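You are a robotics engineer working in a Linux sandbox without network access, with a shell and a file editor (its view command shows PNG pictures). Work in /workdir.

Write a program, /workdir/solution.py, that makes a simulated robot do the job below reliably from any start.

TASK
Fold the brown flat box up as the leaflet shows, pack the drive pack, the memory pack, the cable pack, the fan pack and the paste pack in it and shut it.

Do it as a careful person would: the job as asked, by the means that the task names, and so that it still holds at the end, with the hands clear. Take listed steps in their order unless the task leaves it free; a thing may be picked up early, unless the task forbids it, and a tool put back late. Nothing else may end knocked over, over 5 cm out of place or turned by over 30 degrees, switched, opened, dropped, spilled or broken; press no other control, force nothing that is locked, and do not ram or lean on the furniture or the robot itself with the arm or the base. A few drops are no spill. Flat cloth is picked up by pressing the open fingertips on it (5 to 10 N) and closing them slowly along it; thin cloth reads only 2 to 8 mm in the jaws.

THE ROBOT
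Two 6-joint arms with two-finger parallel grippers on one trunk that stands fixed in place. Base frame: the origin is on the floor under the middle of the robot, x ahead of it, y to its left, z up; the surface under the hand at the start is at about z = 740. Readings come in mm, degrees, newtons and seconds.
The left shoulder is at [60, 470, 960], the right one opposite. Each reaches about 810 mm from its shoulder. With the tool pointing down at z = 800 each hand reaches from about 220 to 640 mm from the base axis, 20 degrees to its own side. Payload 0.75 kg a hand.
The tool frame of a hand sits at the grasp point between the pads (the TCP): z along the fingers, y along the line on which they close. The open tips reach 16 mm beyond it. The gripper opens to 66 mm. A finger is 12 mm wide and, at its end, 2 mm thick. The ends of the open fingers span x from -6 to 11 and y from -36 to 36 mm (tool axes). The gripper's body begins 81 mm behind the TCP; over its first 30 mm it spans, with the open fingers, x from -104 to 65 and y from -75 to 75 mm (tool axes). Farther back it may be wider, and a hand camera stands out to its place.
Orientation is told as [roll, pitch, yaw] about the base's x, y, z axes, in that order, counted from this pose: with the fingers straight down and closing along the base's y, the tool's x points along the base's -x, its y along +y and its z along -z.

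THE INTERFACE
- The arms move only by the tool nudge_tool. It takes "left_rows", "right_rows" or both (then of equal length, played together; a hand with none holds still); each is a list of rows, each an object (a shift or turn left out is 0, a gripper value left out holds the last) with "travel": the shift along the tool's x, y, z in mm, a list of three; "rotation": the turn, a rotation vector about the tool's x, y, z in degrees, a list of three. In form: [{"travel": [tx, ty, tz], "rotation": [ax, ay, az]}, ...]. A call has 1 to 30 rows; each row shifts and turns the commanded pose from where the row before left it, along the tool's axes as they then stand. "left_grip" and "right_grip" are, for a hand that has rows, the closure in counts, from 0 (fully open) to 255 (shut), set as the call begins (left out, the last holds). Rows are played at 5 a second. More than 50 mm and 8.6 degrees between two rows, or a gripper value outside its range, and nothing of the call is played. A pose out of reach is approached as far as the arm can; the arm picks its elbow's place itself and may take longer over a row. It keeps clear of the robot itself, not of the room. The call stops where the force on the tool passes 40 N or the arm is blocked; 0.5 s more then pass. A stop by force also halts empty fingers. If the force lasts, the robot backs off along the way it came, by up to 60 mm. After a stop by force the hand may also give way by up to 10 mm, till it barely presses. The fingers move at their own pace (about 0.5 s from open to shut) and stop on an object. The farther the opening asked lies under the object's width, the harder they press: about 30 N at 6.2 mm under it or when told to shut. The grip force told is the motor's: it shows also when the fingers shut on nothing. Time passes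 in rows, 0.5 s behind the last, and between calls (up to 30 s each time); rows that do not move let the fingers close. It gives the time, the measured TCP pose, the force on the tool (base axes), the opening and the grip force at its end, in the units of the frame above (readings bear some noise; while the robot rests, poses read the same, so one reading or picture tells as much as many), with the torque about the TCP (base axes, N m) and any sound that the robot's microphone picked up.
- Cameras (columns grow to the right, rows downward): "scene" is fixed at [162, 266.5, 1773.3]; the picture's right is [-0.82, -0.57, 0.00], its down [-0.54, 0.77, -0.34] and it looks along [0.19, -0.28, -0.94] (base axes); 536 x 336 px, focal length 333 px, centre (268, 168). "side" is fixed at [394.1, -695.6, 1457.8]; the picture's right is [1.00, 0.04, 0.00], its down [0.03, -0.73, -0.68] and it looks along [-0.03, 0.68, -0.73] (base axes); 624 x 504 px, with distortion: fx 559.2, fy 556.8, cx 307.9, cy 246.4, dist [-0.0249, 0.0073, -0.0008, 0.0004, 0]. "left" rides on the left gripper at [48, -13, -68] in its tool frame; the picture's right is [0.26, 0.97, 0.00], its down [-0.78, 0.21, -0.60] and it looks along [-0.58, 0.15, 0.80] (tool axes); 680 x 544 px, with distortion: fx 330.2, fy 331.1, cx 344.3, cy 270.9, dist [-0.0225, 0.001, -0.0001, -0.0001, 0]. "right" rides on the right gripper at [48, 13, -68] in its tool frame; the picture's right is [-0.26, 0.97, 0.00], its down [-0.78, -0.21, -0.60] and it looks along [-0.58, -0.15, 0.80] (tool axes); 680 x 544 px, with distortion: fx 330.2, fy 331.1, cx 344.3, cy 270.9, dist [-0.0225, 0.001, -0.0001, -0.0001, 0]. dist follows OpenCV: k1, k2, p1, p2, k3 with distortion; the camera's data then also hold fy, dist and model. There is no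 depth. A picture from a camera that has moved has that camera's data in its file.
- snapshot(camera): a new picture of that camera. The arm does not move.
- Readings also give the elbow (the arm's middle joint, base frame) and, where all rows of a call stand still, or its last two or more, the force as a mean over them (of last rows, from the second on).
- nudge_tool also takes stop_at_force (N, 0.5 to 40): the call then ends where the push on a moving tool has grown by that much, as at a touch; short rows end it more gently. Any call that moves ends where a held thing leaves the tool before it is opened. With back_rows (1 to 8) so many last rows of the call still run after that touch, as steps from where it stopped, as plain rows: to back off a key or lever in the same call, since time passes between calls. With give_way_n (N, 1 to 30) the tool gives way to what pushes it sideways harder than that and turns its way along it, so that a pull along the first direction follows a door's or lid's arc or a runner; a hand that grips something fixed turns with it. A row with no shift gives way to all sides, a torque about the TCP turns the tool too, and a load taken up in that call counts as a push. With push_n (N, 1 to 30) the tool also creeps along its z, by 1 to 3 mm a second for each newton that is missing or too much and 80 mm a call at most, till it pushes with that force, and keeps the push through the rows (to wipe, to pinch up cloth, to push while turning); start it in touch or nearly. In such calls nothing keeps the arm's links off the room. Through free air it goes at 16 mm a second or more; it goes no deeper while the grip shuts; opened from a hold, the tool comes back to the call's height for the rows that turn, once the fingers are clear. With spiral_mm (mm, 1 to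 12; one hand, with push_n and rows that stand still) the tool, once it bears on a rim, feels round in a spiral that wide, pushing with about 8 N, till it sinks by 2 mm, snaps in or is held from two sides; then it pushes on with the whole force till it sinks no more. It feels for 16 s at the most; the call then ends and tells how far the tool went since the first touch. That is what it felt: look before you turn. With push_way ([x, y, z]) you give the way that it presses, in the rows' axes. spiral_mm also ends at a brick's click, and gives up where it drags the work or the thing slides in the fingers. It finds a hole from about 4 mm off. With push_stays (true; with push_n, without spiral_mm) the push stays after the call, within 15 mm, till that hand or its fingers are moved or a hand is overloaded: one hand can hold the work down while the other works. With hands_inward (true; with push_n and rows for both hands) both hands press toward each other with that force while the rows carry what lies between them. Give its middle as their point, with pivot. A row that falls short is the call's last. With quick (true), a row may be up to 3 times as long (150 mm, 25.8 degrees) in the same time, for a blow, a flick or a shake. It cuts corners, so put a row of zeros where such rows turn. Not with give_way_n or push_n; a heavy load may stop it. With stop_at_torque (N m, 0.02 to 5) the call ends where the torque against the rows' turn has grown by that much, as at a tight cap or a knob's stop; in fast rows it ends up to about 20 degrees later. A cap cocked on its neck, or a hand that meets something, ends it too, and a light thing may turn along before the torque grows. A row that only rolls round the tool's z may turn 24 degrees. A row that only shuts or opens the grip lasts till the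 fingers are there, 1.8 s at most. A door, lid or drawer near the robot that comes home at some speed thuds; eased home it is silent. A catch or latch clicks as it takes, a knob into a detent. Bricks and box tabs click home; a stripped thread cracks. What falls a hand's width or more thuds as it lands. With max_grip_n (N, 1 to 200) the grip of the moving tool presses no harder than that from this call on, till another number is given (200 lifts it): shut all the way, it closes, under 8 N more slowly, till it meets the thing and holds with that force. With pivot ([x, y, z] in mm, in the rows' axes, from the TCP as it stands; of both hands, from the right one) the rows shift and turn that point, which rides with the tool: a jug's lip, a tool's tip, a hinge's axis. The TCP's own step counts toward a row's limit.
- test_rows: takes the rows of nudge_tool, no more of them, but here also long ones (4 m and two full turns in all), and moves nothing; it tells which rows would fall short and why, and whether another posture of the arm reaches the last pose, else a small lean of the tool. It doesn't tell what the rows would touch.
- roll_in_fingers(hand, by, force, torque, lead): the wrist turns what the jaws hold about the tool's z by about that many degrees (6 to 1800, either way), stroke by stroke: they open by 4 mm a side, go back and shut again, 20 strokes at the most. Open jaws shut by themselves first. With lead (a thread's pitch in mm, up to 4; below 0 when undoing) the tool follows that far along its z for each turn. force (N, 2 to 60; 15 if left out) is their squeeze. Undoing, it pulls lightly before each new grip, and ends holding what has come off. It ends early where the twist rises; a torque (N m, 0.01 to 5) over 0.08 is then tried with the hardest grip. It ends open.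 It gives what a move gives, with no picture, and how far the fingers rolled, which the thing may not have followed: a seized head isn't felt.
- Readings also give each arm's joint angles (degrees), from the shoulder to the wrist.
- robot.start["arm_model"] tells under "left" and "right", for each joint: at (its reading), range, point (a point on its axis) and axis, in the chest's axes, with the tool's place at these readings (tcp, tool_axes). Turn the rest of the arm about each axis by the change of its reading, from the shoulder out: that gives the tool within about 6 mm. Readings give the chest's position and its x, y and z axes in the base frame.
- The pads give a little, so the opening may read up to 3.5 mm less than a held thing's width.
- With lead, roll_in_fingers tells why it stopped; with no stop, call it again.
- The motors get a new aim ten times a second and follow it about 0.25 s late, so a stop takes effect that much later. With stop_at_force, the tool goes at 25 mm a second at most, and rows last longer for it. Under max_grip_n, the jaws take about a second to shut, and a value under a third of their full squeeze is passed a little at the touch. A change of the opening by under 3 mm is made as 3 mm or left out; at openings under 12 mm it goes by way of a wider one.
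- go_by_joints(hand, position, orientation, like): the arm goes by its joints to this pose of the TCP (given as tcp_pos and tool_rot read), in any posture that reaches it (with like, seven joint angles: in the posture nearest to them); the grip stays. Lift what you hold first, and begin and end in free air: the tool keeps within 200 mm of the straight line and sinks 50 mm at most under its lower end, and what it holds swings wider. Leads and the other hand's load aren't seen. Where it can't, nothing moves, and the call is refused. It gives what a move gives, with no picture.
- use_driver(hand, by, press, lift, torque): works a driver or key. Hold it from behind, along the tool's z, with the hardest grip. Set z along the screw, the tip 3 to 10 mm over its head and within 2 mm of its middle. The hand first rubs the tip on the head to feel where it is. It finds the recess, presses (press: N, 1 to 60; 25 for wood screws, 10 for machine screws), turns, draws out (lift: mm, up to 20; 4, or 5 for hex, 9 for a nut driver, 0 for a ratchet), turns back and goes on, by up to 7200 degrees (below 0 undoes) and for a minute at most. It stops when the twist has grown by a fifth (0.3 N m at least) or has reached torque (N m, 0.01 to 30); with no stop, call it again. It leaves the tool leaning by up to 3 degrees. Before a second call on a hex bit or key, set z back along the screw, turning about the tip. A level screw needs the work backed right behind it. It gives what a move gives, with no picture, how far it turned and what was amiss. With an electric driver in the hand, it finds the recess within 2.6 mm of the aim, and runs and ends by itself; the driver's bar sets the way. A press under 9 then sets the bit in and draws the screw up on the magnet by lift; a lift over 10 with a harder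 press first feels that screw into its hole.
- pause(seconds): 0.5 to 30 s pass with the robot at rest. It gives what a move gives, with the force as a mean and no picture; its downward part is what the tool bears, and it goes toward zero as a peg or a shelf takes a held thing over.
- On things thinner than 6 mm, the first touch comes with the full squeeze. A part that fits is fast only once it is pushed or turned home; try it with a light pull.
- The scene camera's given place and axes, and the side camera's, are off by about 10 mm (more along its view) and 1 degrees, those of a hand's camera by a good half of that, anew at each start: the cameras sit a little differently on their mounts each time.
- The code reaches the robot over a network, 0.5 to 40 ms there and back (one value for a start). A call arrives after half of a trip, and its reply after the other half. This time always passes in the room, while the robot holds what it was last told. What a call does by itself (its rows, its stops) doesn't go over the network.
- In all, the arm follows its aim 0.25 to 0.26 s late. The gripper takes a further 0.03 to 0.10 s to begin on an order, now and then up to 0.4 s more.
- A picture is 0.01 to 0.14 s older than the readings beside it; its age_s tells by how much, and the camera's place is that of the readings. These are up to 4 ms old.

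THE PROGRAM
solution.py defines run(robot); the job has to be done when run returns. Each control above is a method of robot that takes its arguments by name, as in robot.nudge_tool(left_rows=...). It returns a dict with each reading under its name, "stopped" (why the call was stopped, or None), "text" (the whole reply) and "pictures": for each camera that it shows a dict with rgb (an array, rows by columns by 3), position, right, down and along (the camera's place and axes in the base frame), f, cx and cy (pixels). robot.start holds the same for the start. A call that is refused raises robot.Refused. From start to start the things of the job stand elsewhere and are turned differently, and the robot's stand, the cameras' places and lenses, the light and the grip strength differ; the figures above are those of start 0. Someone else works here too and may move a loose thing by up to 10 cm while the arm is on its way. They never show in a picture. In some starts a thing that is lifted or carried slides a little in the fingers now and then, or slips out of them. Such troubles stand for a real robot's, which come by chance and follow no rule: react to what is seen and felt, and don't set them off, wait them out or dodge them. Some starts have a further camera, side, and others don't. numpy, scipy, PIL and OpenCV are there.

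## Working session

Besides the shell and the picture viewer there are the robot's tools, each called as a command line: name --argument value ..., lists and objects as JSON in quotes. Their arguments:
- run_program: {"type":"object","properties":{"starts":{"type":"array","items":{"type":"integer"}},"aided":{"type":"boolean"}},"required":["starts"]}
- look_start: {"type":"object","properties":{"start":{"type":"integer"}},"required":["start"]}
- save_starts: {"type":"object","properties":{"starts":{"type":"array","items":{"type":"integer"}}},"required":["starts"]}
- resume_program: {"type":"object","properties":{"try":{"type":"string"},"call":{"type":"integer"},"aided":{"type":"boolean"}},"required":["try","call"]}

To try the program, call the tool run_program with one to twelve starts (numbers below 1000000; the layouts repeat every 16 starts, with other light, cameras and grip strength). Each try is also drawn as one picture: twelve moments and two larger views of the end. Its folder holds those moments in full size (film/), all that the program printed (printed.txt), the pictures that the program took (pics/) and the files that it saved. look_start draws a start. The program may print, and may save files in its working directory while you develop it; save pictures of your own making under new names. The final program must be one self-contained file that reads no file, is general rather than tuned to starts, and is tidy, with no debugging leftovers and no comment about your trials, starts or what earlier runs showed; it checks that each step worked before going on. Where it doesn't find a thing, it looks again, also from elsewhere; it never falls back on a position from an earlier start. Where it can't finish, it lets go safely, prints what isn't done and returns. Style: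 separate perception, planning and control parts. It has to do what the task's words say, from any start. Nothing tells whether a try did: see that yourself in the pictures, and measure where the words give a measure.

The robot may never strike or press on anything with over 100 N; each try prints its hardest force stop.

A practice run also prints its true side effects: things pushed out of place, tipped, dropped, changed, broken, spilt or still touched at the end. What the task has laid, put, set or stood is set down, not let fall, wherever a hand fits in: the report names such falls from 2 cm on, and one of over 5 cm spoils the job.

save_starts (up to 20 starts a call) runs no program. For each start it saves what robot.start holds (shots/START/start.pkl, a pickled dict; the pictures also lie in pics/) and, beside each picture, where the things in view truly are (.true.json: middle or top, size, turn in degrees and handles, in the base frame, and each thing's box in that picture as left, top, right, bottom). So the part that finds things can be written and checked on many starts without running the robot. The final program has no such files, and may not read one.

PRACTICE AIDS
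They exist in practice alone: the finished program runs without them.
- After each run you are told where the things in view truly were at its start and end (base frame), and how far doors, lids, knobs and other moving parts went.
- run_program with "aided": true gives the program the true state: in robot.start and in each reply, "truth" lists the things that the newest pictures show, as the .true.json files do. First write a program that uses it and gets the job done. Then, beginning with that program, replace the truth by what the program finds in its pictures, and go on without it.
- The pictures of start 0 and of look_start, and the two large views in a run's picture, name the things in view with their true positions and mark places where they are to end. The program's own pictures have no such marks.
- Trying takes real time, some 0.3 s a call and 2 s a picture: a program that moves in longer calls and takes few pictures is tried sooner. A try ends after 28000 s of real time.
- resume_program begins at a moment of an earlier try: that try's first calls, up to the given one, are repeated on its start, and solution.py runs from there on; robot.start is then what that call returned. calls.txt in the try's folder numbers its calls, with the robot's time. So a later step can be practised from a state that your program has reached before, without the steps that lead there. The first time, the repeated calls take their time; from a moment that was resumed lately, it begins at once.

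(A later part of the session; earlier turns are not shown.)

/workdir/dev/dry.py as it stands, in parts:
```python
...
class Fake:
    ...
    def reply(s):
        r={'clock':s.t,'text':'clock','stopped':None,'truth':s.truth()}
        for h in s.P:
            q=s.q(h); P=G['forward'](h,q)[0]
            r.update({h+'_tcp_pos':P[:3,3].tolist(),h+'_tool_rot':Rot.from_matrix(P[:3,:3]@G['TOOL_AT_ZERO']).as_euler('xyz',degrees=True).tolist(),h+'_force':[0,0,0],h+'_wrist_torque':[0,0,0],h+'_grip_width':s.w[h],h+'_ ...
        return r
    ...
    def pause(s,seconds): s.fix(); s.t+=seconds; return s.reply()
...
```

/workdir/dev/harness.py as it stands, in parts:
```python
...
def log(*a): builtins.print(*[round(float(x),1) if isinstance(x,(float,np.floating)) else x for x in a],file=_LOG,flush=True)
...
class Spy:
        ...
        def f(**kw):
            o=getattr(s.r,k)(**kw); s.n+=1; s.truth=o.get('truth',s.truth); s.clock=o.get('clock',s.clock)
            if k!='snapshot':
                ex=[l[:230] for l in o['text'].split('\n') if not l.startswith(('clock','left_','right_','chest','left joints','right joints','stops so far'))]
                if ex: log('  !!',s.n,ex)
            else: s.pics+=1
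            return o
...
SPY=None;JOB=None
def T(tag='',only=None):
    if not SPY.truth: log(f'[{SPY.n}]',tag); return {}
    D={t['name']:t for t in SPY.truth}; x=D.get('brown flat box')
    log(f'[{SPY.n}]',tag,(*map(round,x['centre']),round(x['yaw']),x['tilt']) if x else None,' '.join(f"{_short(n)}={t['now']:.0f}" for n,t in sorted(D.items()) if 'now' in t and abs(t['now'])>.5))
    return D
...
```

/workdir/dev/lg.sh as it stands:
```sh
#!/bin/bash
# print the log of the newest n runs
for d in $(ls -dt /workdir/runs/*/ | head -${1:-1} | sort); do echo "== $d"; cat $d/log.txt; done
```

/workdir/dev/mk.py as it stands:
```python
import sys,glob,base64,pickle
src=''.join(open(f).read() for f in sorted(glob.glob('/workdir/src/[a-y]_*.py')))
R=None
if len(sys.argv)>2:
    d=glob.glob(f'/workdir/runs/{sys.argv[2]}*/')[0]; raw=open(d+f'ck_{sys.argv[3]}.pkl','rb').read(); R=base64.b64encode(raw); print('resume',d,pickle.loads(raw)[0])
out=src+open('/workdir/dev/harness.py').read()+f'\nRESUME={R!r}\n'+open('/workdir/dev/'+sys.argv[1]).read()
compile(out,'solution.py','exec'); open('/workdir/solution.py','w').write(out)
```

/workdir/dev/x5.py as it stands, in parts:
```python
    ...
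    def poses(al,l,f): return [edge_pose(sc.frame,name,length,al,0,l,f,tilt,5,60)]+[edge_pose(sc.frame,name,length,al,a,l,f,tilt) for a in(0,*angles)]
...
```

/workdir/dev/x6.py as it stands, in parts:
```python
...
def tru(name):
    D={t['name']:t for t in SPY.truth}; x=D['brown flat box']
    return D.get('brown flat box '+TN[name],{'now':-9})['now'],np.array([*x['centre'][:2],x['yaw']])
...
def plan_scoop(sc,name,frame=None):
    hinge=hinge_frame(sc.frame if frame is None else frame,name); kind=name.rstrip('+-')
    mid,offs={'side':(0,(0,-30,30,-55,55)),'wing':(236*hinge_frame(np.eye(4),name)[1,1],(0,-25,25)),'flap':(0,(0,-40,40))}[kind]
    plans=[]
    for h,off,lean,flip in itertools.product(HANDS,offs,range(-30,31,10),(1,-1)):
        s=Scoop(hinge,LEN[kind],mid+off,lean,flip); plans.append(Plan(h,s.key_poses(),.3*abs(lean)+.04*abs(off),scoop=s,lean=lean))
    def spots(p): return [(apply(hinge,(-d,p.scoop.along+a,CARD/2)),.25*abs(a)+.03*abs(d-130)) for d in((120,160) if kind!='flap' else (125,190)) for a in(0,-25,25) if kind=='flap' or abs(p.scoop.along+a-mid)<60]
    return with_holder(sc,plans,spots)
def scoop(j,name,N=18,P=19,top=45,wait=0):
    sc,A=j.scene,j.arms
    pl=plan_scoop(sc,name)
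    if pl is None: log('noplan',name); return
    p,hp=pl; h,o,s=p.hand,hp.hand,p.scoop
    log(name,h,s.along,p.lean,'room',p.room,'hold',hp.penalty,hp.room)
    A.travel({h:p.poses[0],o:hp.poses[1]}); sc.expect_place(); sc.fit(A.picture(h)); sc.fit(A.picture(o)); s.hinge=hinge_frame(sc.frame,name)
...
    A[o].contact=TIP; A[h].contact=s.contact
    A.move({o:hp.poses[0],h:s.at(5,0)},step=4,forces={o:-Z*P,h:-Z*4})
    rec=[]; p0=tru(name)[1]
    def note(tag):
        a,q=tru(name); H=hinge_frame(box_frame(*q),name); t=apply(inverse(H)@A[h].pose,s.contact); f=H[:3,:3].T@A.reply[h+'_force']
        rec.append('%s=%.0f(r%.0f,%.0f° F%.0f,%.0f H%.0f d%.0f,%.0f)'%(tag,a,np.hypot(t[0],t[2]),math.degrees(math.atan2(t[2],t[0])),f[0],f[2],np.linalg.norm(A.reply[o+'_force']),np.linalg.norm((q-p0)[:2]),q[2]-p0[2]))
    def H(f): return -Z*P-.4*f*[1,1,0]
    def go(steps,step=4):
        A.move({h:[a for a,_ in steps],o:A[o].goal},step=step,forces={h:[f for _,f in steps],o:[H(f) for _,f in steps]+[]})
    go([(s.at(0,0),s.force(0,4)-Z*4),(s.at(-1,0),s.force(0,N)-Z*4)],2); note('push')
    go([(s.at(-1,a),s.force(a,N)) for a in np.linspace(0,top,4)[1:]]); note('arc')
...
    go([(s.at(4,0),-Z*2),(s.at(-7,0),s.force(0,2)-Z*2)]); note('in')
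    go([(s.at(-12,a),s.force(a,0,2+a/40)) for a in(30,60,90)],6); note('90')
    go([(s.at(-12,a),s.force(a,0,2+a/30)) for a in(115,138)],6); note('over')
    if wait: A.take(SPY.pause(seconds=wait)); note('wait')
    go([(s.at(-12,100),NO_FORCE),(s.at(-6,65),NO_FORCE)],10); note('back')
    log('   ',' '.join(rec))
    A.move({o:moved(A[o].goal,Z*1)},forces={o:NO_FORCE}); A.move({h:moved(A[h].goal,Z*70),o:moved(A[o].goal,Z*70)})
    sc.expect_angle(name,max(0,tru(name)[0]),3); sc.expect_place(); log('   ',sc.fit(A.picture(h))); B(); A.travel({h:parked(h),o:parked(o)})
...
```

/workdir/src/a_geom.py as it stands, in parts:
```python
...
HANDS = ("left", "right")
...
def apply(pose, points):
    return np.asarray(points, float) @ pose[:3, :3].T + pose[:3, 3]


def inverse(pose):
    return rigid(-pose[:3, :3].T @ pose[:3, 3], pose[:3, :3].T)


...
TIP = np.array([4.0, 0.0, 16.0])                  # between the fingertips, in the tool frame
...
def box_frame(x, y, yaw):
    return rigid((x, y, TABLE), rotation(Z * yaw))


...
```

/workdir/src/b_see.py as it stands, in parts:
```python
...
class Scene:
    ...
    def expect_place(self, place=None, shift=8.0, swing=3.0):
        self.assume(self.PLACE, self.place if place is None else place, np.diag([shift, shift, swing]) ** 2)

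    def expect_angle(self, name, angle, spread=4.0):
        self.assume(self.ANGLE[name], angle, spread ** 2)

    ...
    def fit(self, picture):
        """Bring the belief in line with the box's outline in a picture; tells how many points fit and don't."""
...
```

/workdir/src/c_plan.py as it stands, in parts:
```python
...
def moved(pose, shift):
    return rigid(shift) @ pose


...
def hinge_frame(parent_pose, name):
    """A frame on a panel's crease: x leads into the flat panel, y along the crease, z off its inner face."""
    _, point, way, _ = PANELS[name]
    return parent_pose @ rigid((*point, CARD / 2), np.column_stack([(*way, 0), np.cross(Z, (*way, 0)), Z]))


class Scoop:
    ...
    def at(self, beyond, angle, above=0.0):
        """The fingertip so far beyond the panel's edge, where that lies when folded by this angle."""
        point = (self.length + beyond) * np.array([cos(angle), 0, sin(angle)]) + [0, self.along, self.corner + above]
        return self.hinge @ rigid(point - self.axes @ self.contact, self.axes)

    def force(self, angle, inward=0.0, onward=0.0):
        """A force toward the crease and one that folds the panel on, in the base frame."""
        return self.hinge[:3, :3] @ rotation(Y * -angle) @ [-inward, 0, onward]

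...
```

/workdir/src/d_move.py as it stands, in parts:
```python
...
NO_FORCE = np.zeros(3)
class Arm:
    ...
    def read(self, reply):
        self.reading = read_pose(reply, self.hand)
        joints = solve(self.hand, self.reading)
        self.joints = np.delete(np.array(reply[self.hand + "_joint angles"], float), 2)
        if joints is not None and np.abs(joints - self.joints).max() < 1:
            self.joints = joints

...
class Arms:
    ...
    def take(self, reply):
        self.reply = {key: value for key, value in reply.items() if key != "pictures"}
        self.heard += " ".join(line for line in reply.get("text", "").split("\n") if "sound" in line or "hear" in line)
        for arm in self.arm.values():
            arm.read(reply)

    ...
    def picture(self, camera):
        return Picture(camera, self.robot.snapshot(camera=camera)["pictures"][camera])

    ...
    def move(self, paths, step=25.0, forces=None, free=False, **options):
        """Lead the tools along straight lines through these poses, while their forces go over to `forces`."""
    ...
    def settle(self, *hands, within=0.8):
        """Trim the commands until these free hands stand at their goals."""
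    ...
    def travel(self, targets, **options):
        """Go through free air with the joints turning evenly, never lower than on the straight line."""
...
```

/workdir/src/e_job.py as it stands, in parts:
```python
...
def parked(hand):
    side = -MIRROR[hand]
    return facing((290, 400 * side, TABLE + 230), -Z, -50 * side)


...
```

run_program --starts '[7]' --aided true

```text
start 7: the program ran to its end; ended at 186 s after 117 calls; force stops 1, the hardest at 40 N; side effects: none; picture: runs/021_start7/film.png
truly, at the start (base frame, mm): brown flat box middle [439.0, -99.0, 741.0], turned 3.0 degrees; drive pack middle [583.0, 351.0, 748.0], turned -17.0 degrees; brown flat box inside top [439.0, -97.0, 743.0], turned 3.0 degrees; memory pack middle [423.0, 327.0, 748.0], turned -133.0 degrees; cable pack middle [607.0, -329.0, 749.0], turned -16.0 degrees; fan pack middle [461.0, -379.0, 749.0], turned -83.0 degrees; paste pack middle [405.0, 466.0, 749.0], turned 15.0 degrees; brown flat box lid middle [428.0, 122.0, 741.0], turned to 0.0 degrees (shut 90.0, open 0.0); brown flat box left lid wing middle [311.0, 120.0, 741.0], turned to 0.0 degrees (shut 90.0, open 0.0); brown flat box lid flap middle [423.0, 225.0, 741.0], turned to 0.0 degrees (shut 90.0, open 0.0); brown flat box back wall middle [434.0, 14.0, 741.0], turned to -0.0 degrees (shut 90.0, open 0.0); brown flat box right lid wing middle [546.0, 131.0, 741.0], turned to 0.0 degrees (shut 90.0, open 0.0); brown flat box left back ear middle [306.0, 7.0, 741.0], turned to 0.0 degrees (shut 90.0, open 0.0); brown flat box front wall middle [445.0, -212.0, 741.0], turned to -0.0 degrees (shut 90.0, open 0.0); brown flat box left front ear middle [317.0, -218.0, 741.0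], turned to -0.0 degrees (shut 90.0, open 0.0); brown flat box wall top middle [446.0, -242.0, 741.0], turned to -0.0 degrees (shut 90.0, open 0.0)
truly, at the end (base frame, mm): brown flat box middle [439.0, -102.0, 742.0], turned 1.0 degrees; drive pack middle [583.0, 351.0, 748.0], turned -17.0 degrees; brown flat box inside top [439.0, -100.0, 743.0], turned 1.0 degrees; memory pack middle [423.0, 327.0, 748.0], turned -133.0 degrees; cable pack middle [607.0, -329.0, 749.0], turned -16.0 degrees; fan pack middle [461.0, -379.0, 749.0], turned -83.0 degrees; paste pack middle [405.0, 466.0, 749.0], turned 15.0 degrees; brown flat box left front ear middle [324.0, -217.0, 762.0], turned to -0.8 degrees (shut 90.0, open 0.0); brown flat box inner wall middle [443.0, -275.0, 742.0], turned to -0.0 degrees (shut 90.0, open 0.0); brown flat box wall top middle [442.0, -245.0, 742.0], turned to -0.0 degrees (shut 90.0, open 0.0); brown flat box lid flap middle [431.0, 222.0, 744.0], turned to 6.9 degrees (shut 90.0, open 0.0); brown flat box front wall middle [442.0, -215.0, 742.0], turned to 0.0 degrees (shut 90.0, open 0.0); brown flat box left side middle [321.0, -105.0, 763.0], turned to 52.8 degrees (shut 90.0, open 0.0); brown flat box left lid wing middle [316.0, 120.0, 742.0], turned to 0.5 degrees (shut 90.0, open 0.0); yellow lead middle [416.0, 651.0, 743.0]; brown flat box lid middle [433.0, 119.0, 741.0], turned to 0.0 degrees (shut 90.0, open 0.0)
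truly, parts that move: brown flat box lid turns from 90 (shut) to 0 (open) degrees: 0 at the start, 0 to 2.5 on the way, 0 at the end; brown flat box left lid wing turns from 90 (shut) to 0 (open) degrees: 0 at the start, 0 to 1 on the way, 0.5 at the end; brown flat box lid flap turns from 90 (shut) to 0 (open) degrees: 0 at the start, 0 to 13.2 on the way, 6.9 at the end; brown flat box back wall turns from 90 (shut) to 0 (open) degrees: -0 at the start, -0.1 to -0 on the way, -0 at the end; brown flat box right lid wing turns from 90 (shut) to 0 (open) degrees: 0 at the start, 0 to 20.5 on the way, 6.2 at the end; brown flat box left back ear turns from 90 (shut) to 0 (open) degrees: 0 at the start, -3.6 to 0 on the way, -0.8 at the end; brown flat box front wall turns from 90 (shut) to 0 (open) degrees: -0 at the start, -0 to 0.1 on the way, 0 at the end; brown flat box left front ear turns from 90 (shut) to 0 (open) degrees: -0 at the start, -3.6 to -0 on the way, -0.8 at the end
```

```bash
cd /workdir; dev/lg.sh 1 | grep -v '^cal'
```

```text
== /workdir/runs/021_start7/
      est  [ 437.8 -104.2    2. ] 
CK cal 21 t 25.4 pics 13
side- right -30 -10 room 20.0 hold 14.4 7.4
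    push=-0(r52,-3° F22,8 H25 d1,0) arc=25(r52,22° F13,-5 H26 d5,1) out=8(r64,2° F-2,3 H26 d5,1) in=7(r53,-3° F9,4 H26 d5,1) 90=84(r41,80° F11,1 H24 d6,1) over=137(r37,132° F12,10 H23 d6,1) back=69(r47,54° F-6,-4 H25 d6,1)
    (63, 5)
      est  [ 442.9 -109.8    3.1] side-=68
CK side- 40 t 61.1 pics 16
side+ right -30 30 room 3.8 hold 12.9 20.0
  !! 50 ['stopped in row 3 (left hand): the force on the tool passed its limit at 40 N (the readings are from after the stop); the commanded pose is now the measured one']
    push=0(r51,3° F32,4 H26 d1,-1) arc=0(r52,5° F-11,3 H2 d6,-1) out=0(r70,13° F-15,4 H16 d6,-1) in=0(r58,3° F19,-3 H16 d6,-1) 90=0(r39,89° F11,-5 H16 d6,-1) over=0(r38,153° F12,-5 H14 d6,-1) wait=0(r38,153° F11,-5 H15 d6,-1) back=0(r61,63° F-12,2 H16 d6,-1)
    (63, 12)
      est  [ 441.3 -110.1    2. ] side-=68
CK side+ 60 t 96.2 pics 19
wing- right -211.0 -30 room 20.0 hold 14.4 20.0
  !! 70 ['stopped in row 1 (right hand): the arm was blocked (hand on something outside); the commanded pose is now the measured one']
    push=-0(r43,-3° F26,8 H24 d1,0) arc=0(r43,-2° F-4,0 H3 d1,0) out=1(r55,14° F-1,3 H27 d2,0) in=1(r44,1° F10,5 H25 d2,0) 90=0(r45,114° F8,2 H23 d2,0) over=0(r43,153° F9,3 H23 d2,0) back=0(r43,64° F-9,-4 H25 d2,0)
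    (26, 2)
      est  [ 438.  -111.3    1.2] side-=68 wing-=-2
CK wing- 79 t 126.5 pics 22
wing+ left 236.0 -30 room 19.1 hold 6.6 20.0
    push=0(r49,1° F22,1 H28 d0,0) arc=20(r47,20° F27,-3 H24 d9,1) out=4(r68,8° F-9,3 H22 d9,1) in=4(r50,0° F13,-5 H24 d9,1) 90=6(r34,80° F9,-4 H22 d9,1) over=6(r31,145° F8,-4 H22 d9,1) back=6(r53,54° F-9,3 H24 d9,1)
    (56, 1)
      est  [438.6 -97.6   3.3] side+=1 wing+=7 side-=68 wing-=-3
CK wing+ 98 t 155.9 pics 25
flap left 0 0 room 20.0 hold 7.3 20.0
    push=1(r40,-2° F24,2 H27 d1,0) arc=13(r42,24° F16,-5 H28 d1,0) out=-0(r48,0° F-1,3 H22 d1,0) in=-0(r40,-3° F8,5 H23 d1,0) 90=7(r37,110° F4,3 H25 d5,-3) over=7(r36,148° F5,3 H26 d5,-3) back=7(r36,58° F-5,-3 H25 d5,-3)
    (53, 7)
      est  [ 436.7 -104.5    0.2] flap=8 side+=1 wing+=7 side-=68 wing-=-3
CK flap 117 t 185.8 pics 28
```

```bash
cd /workdir/dev; python3 - <<'E'
s=open('x6.py').read()
s=s[:s.index("def scoop(")]+'''def scoop(j,name,N=12,P=16,top=40,wait=0,lift=True):
    sc,A=j.scene,j.arms
    pl=plan_scoop(sc,name)
    if pl is None: log('noplan',name); return
    p,hp=pl; h,o,s=p.hand,hp.hand,p.scoop
    log(name,h,s.along,p.lean,'room',p.room,'hold',hp.penalty,hp.room)
    A.travel({h:p.poses[0],o:hp.poses[1]}); sc.expect_place(); sc.fit(A.picture(h)); sc.fit(A.picture(o)); s.hinge=hinge_frame(sc.frame,name)
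    A.move({o:moved(hp.poses[0],Z*6),h:s.at(6,0,8)},free=True); A.settle(h,o,within=1.5)
    A[o].contact=TIP; A[h].contact=s.contact
    A.move({o:hp.poses[0],h:s.at(5,0)},step=4,forces={o:-Z*P,h:-Z*3})
    rec=[]; p0=tru(name)[1]
    def note(tag):
        a,q=tru(name); H=hinge_frame(box_frame(*q),name); t=apply(inverse(H)@A[h].pose,s.contact); f=H[:3,:3].T@A.reply[h+'_force']
        rec.append('%s=%.0f(r%.0f,%.0f° F%.0f,%.0f H%.0f d%.0f,%.0f)'%(tag,a,np.hypot(t[0],t[2]),math.degrees(math.atan2(t[2],t[0])),f[0],f[2],np.linalg.norm(A.reply[o+'_force']),np.linalg.norm((q-p0)[:2]),q[2]-p0[2]))
    def H(f): return -Z*P-.6*f*[1,1,0]
    def go(steps,step=4):
        A.move({h:[a for a,_ in steps],o:A[o].goal},step=step,forces={h:[f for _,f in steps],o:[H(f) for _,f in steps]+[]})
    if lift:
        go([(s.at(0,0),s.force(0,3)-Z*3),(s.at(-1,0),s.force(0,N)-Z*3)],2); note('push')
        for a in(top*.5,top): go([(s.at(-1,a),s.force(a,N,3))]); note('arc')
        go([(s.at(0,top),NO_FORCE),(s.at(8,top*.6),NO_FORCE),(s.at(6,0,1),NO_FORCE)],8); note('out')
    go([(s.at(2,0),-Z*2),(s.at(-5,0),s.force(0,4)-Z*2)]); note('in')
    go([(s.at(-6,25),s.force(25,4,3))]+[(s.at(-12,a),s.force(a,0,2+a/40)) for a in(60,90)],6); note('90')
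    go([(s.at(-12,a),s.force(a,0,2+a/30)) for a in(115,138)],6); note('over')
    if wait: A.take(SPY.pause(seconds=wait)); note('wait')
    go([(s.at(-12,100),NO_FORCE),(s.at(-4,50),NO_FORCE)],10); note('back')
    log('   ',' '.join(rec))
    A.move({o:moved(A[o].goal,Z*1)},forces={o:NO_FORCE}); A.move({h:moved(A[h].goal,Z*70),o:moved(A[o].goal,Z*70)})
    sc.expect_angle(name,max(0,tru(name)[0]),3); sc.expect_place(); sc.fit(A.picture(h))
def watch(name,ts):
    o=[]
    for t in ts: SPY.pause(seconds=t); o.append(tru(name)[0])
    log('watch',name,o)
def main(j):
    scoop(j,'side-'); watch('side-',(2,5,20))
    scoop(j,'side-',lift=False,wait=10); watch('side-',(2,5,20))
    scoop(j,'side-',lift=False); watch('side-',(2,))
    for n in('side+','wing+','flap'): j.arms.travel({h:parked(h) for h in HANDS}); scoop(j,n,wait=10*(n=='wing+'))
'''
open('x6.py','w').write(s)
E
python3 mk.py x6.py 021 cal
```

```text
resume /workdir/runs/021_start7/ 21
```

resume_program --try "021_start7" --call 21 --aided true

```text
start 7: the program ran to its end; ended at 262 s after 116 calls; force stops 0; side effects: none; picture: runs/022_start7/film.png
truly, at the start (base frame, mm): brown flat box middle [439.0, -99.0, 741.0], turned 3.0 degrees; drive pack middle [583.0, 351.0, 748.0], turned -17.0 degrees; brown flat box inside top [439.0, -97.0, 743.0], turned 3.0 degrees; memory pack middle [423.0, 327.0, 748.0], turned -133.0 degrees; cable pack middle [607.0, -329.0, 749.0], turned -16.0 degrees; fan pack middle [461.0, -379.0, 749.0], turned -83.0 degrees; paste pack middle [405.0, 466.0, 749.0], turned 15.0 degrees; brown flat box lid middle [428.0, 122.0, 741.0], turned to 0.0 degrees (shut 90.0, open 0.0); brown flat box left lid wing middle [311.0, 120.0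, 741.0], turned to 0.0 degrees (shut 90.0, open 0.0); brown flat box lid flap middle [423.0, 225.0, 741.0], turned to 0.0 degrees (shut 90.0, open 0.0); brown flat box back wall middle [434.0, 14.0, 741.0], turned to -0.0 degrees (shut 90.0, open 0.0); brown flat box right lid wing middle [546.0, 131.0, 741.0], turned to 0.0 degrees (shut 90.0, open 0.0); brown flat box left back ear middle [306.0, 7.0, 741.0], turned to 0.0 degrees (shut 90.0, open 0.0); brown flat box front wall middle [445.0, -212.0, 741.0], turned to -0.0 degrees (shut 90.0, open 0.0); brown flat box left front ear middle [317.0, -218.0, 741.0], turned to -0.0 degrees (shut 90.0, open 0.0); brown flat box wall top middle [446.0, -242.0, 741.0], turned to -0.0 degrees (shut 90.0, open 0.0)
truly, at the end (base frame, mm): brown flat box middle [441.0, -103.0, 742.0], turned 0.0 degrees; drive pack middle [583.0, 351.0, 748.0], turned -17.0 degrees; brown flat box inside top [441.0, -101.0, 743.0], turned 0.0 degrees; memory pack middle [423.0, 327.0, 748.0], turned -133.0 degrees; cable pack middle [607.0, -329.0, 749.0], turned -16.0 degrees; fan pack middle [461.0, -379.0, 749.0], turned -83.0 degrees; paste pack middle [405.0, 466.0, 749.0], turned 15.0 degrees; brown flat box back wall middle [441.0, 11.0, 742.0], turned to -0.0 degrees (shut 90.0, open 0.0); brown flat box left back ear middle [329.0, 10.0, 766.0], turned to -0.5 degrees (shut 90.0, open 0.0); brown flat box lid flap middle [442.0, 221.0, 747.0], turned to 14.6 degrees (shut 90.0, open 0.0); brown flat box lid middle [442.0, 119.0, 741.0], turned to 0.0 degrees (shut 90.0, open 0.0); brown flat box right back ear middle [553.0, 9.0, 766.0], turned to -1.3 degrees (shut 90.0, open 0.0); brown flat box left side middle [329.0,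 -102.0, 766.0], turned to 66.2 degrees (shut 90.0, open 0.0); brown flat box left lid wing middle [324.0, 122.0, 742.0], turned to 0.1 degrees (shut 90.0, open 0.0); brown flat box right lid wing middle [540.0, 122.0, 762.0], turned to 87.1 degrees (shut 90.0, open 0.0); brown flat box right side middle [552.0, -103.0, 766.0], turned to 68.7 degrees (shut 90.0, open 0.0)
truly, parts that move: brown flat box lid turns from 90 (shut) to 0 (open) degrees: 0 at the start, 0 to 3 on the way, 0 at the end; brown flat box left lid wing turns from 90 (shut) to 0 (open) degrees: 0 at the start, 0 to 0.1 on the way, 0.1 at the end; brown flat box lid flap turns from 90 (shut) to 0 (open) degrees: 0 at the start, 0 to 14.6 on the way, 14.6 at the end; brown flat box back wall turns from 90 (shut) to 0 (open) degrees: -0 at the start, -0.1 to -0 on the way, -0 at the end; brown flat box right lid wing turns from 90 (shut) to 0 (open) degrees: 0 at the start, 0 to 146.6 on the way, 87.1 at the end; brown flat box left back ear turns from 90 (shut) to 0 (open) degrees: 0 at the start, -12.2 to 0 on the way, -0.5 at the end; brown flat box front wall turns from 90 (shut) to 0 (open) degrees: -0 at the start, -0 to 0.1 on the way, 0 at the end; brown flat box left front ear turns from 90 (shut) to 0 (open) degrees: -0 at the start, -12.2 to -0 on the way, -0.5 at the end
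```

```bash
cd /workdir; dev/lg.sh 1 | grep -v '^cal'
```

```text
== /workdir/runs/022_start7/
side- right -30 -10 room 20.0 hold 14.4 7.4
    push=-0(r53,-3° F17,7 H24 d1,0) arc=16(r52,13° F13,-9 H25 d1,0) arc=35(r52,32° F13,-4 H23 d1,0) out=13(r62,2° F-1,2 H26 d1,0) in=12(r50,-3° F10,4 H23 d1,0) 90=90(r39,87° F11,3 H23 d1,0) over=138(r38,134° F12,10 H23 d1,0) back=69(r51,45° F-7,-4 H22 d1,0)
watch side- [69.1, 69.1, 69.1]
side- right -30 -10 room 20.0 hold 14.4 7.8
    in=69(r49,-1° F9,5 H25 d0,0) 90=98(r41,95° F8,-0 H23 d0,0) over=139(r40,135° F11,11 H21 d0,0) wait=140(r40,137° F10,8 H21 d0,0) back=83(r50,49° F-7,-3 H23 d1,0)
watch side- [83.4, 83.4, 83.4]
side- right -30 -20 room 20.0 hold 15.8 13.6
    in=83(r50,-2° F13,10 H20 d0,0) 90=99(r40,95° F8,2 H20 d0,0) over=140(r38,135° F12,13 H23 d0,0) back=84(r50,46° F-6,-5 H21 d0,0)
watch side- [83.6]
side+ right -30 30 room 6.8 hold 12.9 20.0
    push=0(r51,2° F29,1 H27 d0,0) arc=8(r52,11° F27,-6 H26 d5,-2) arc=26(r53,28° F27,-2 H29 d6,-2) out=6(r64,4° F-13,4 H23 d6,-2) in=6(r55,2° F17,1 H27 d6,-2) 90=82(r39,79° F15,-3 H27 d8,-3) over=135(r35,129° F14,2 H24 d8,-3) back=69(r58,47° F-12,2 H25 d8,-3)
wing+ left 236.0 -30 room 14.1 hold 6.6 20.0
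    push=0(r48,0° F19,2 H29 d2,0) arc=4(r47,4° F25,-6 H25 d5,1) arc=16(r47,16° F28,-4 H22 d7,2) out=1(r62,0° F-11,2 H22 d7,2) in=1(r54,-0° F15,2 H22 d7,2) 90=74(r36,62° F12,-2 H21 d10,3) over=146(r25,135° F11,1 H23 d10,3) wait=147(r24,134° F10,-0 H22 d9,3) back=87(r52,37° F-10,2 H24 d9,3)
flap left 0 0 room 20.0 hold 7.3 20.0
    push=-0(r39,-3° F17,5 H32 d1,0) arc=6(r40,10° F13,-6 H32 d1,0) arc=11(r42,24° F15,-7 H29 d1,-1) out=0(r45,-2° F-1,3 H21 d1,-1) in=-0(r39,-4° F11,5 H22 d1,-1) 90=15(r33,89° F2,2 H24 d5,-3) over=15(r37,153° F5,3 H25 d5,-3) back=15(r40,43° F-5,-4 H22 d5,-3)
```

```bash
cd /workdir
python3 - <<'E'
import cv2,numpy as np
ims=[cv2.imread(f'/workdir/shots/{k}/pics/000_scene.png') for k in (0,4,9,13)]
cv2.imwrite('/workdir/v/a.png',np.vstack([np.hstack(ims[:2]),np.hstack(ims[2:])]))
E
ls shots/0/pics runs/022_start7/pics | head -30
```

```text
runs/022_start7/pics:
026_right.json
026_right.png
029_right.json
029_right.png
030_left.json
030_left.png
049_right.json
049_right.png
057_right.json
057_right.png
058_left.json
058_left.png
074_right.json
074_right.png
081_right.json
081_right.png
082_left.json
082_left.png
094_right.json
094_right.png
099_right.json
099_right.png
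100_left.json
100_left.png
118_right.json
118_right.png
122_left.json
122_left.png
123_right.json
```

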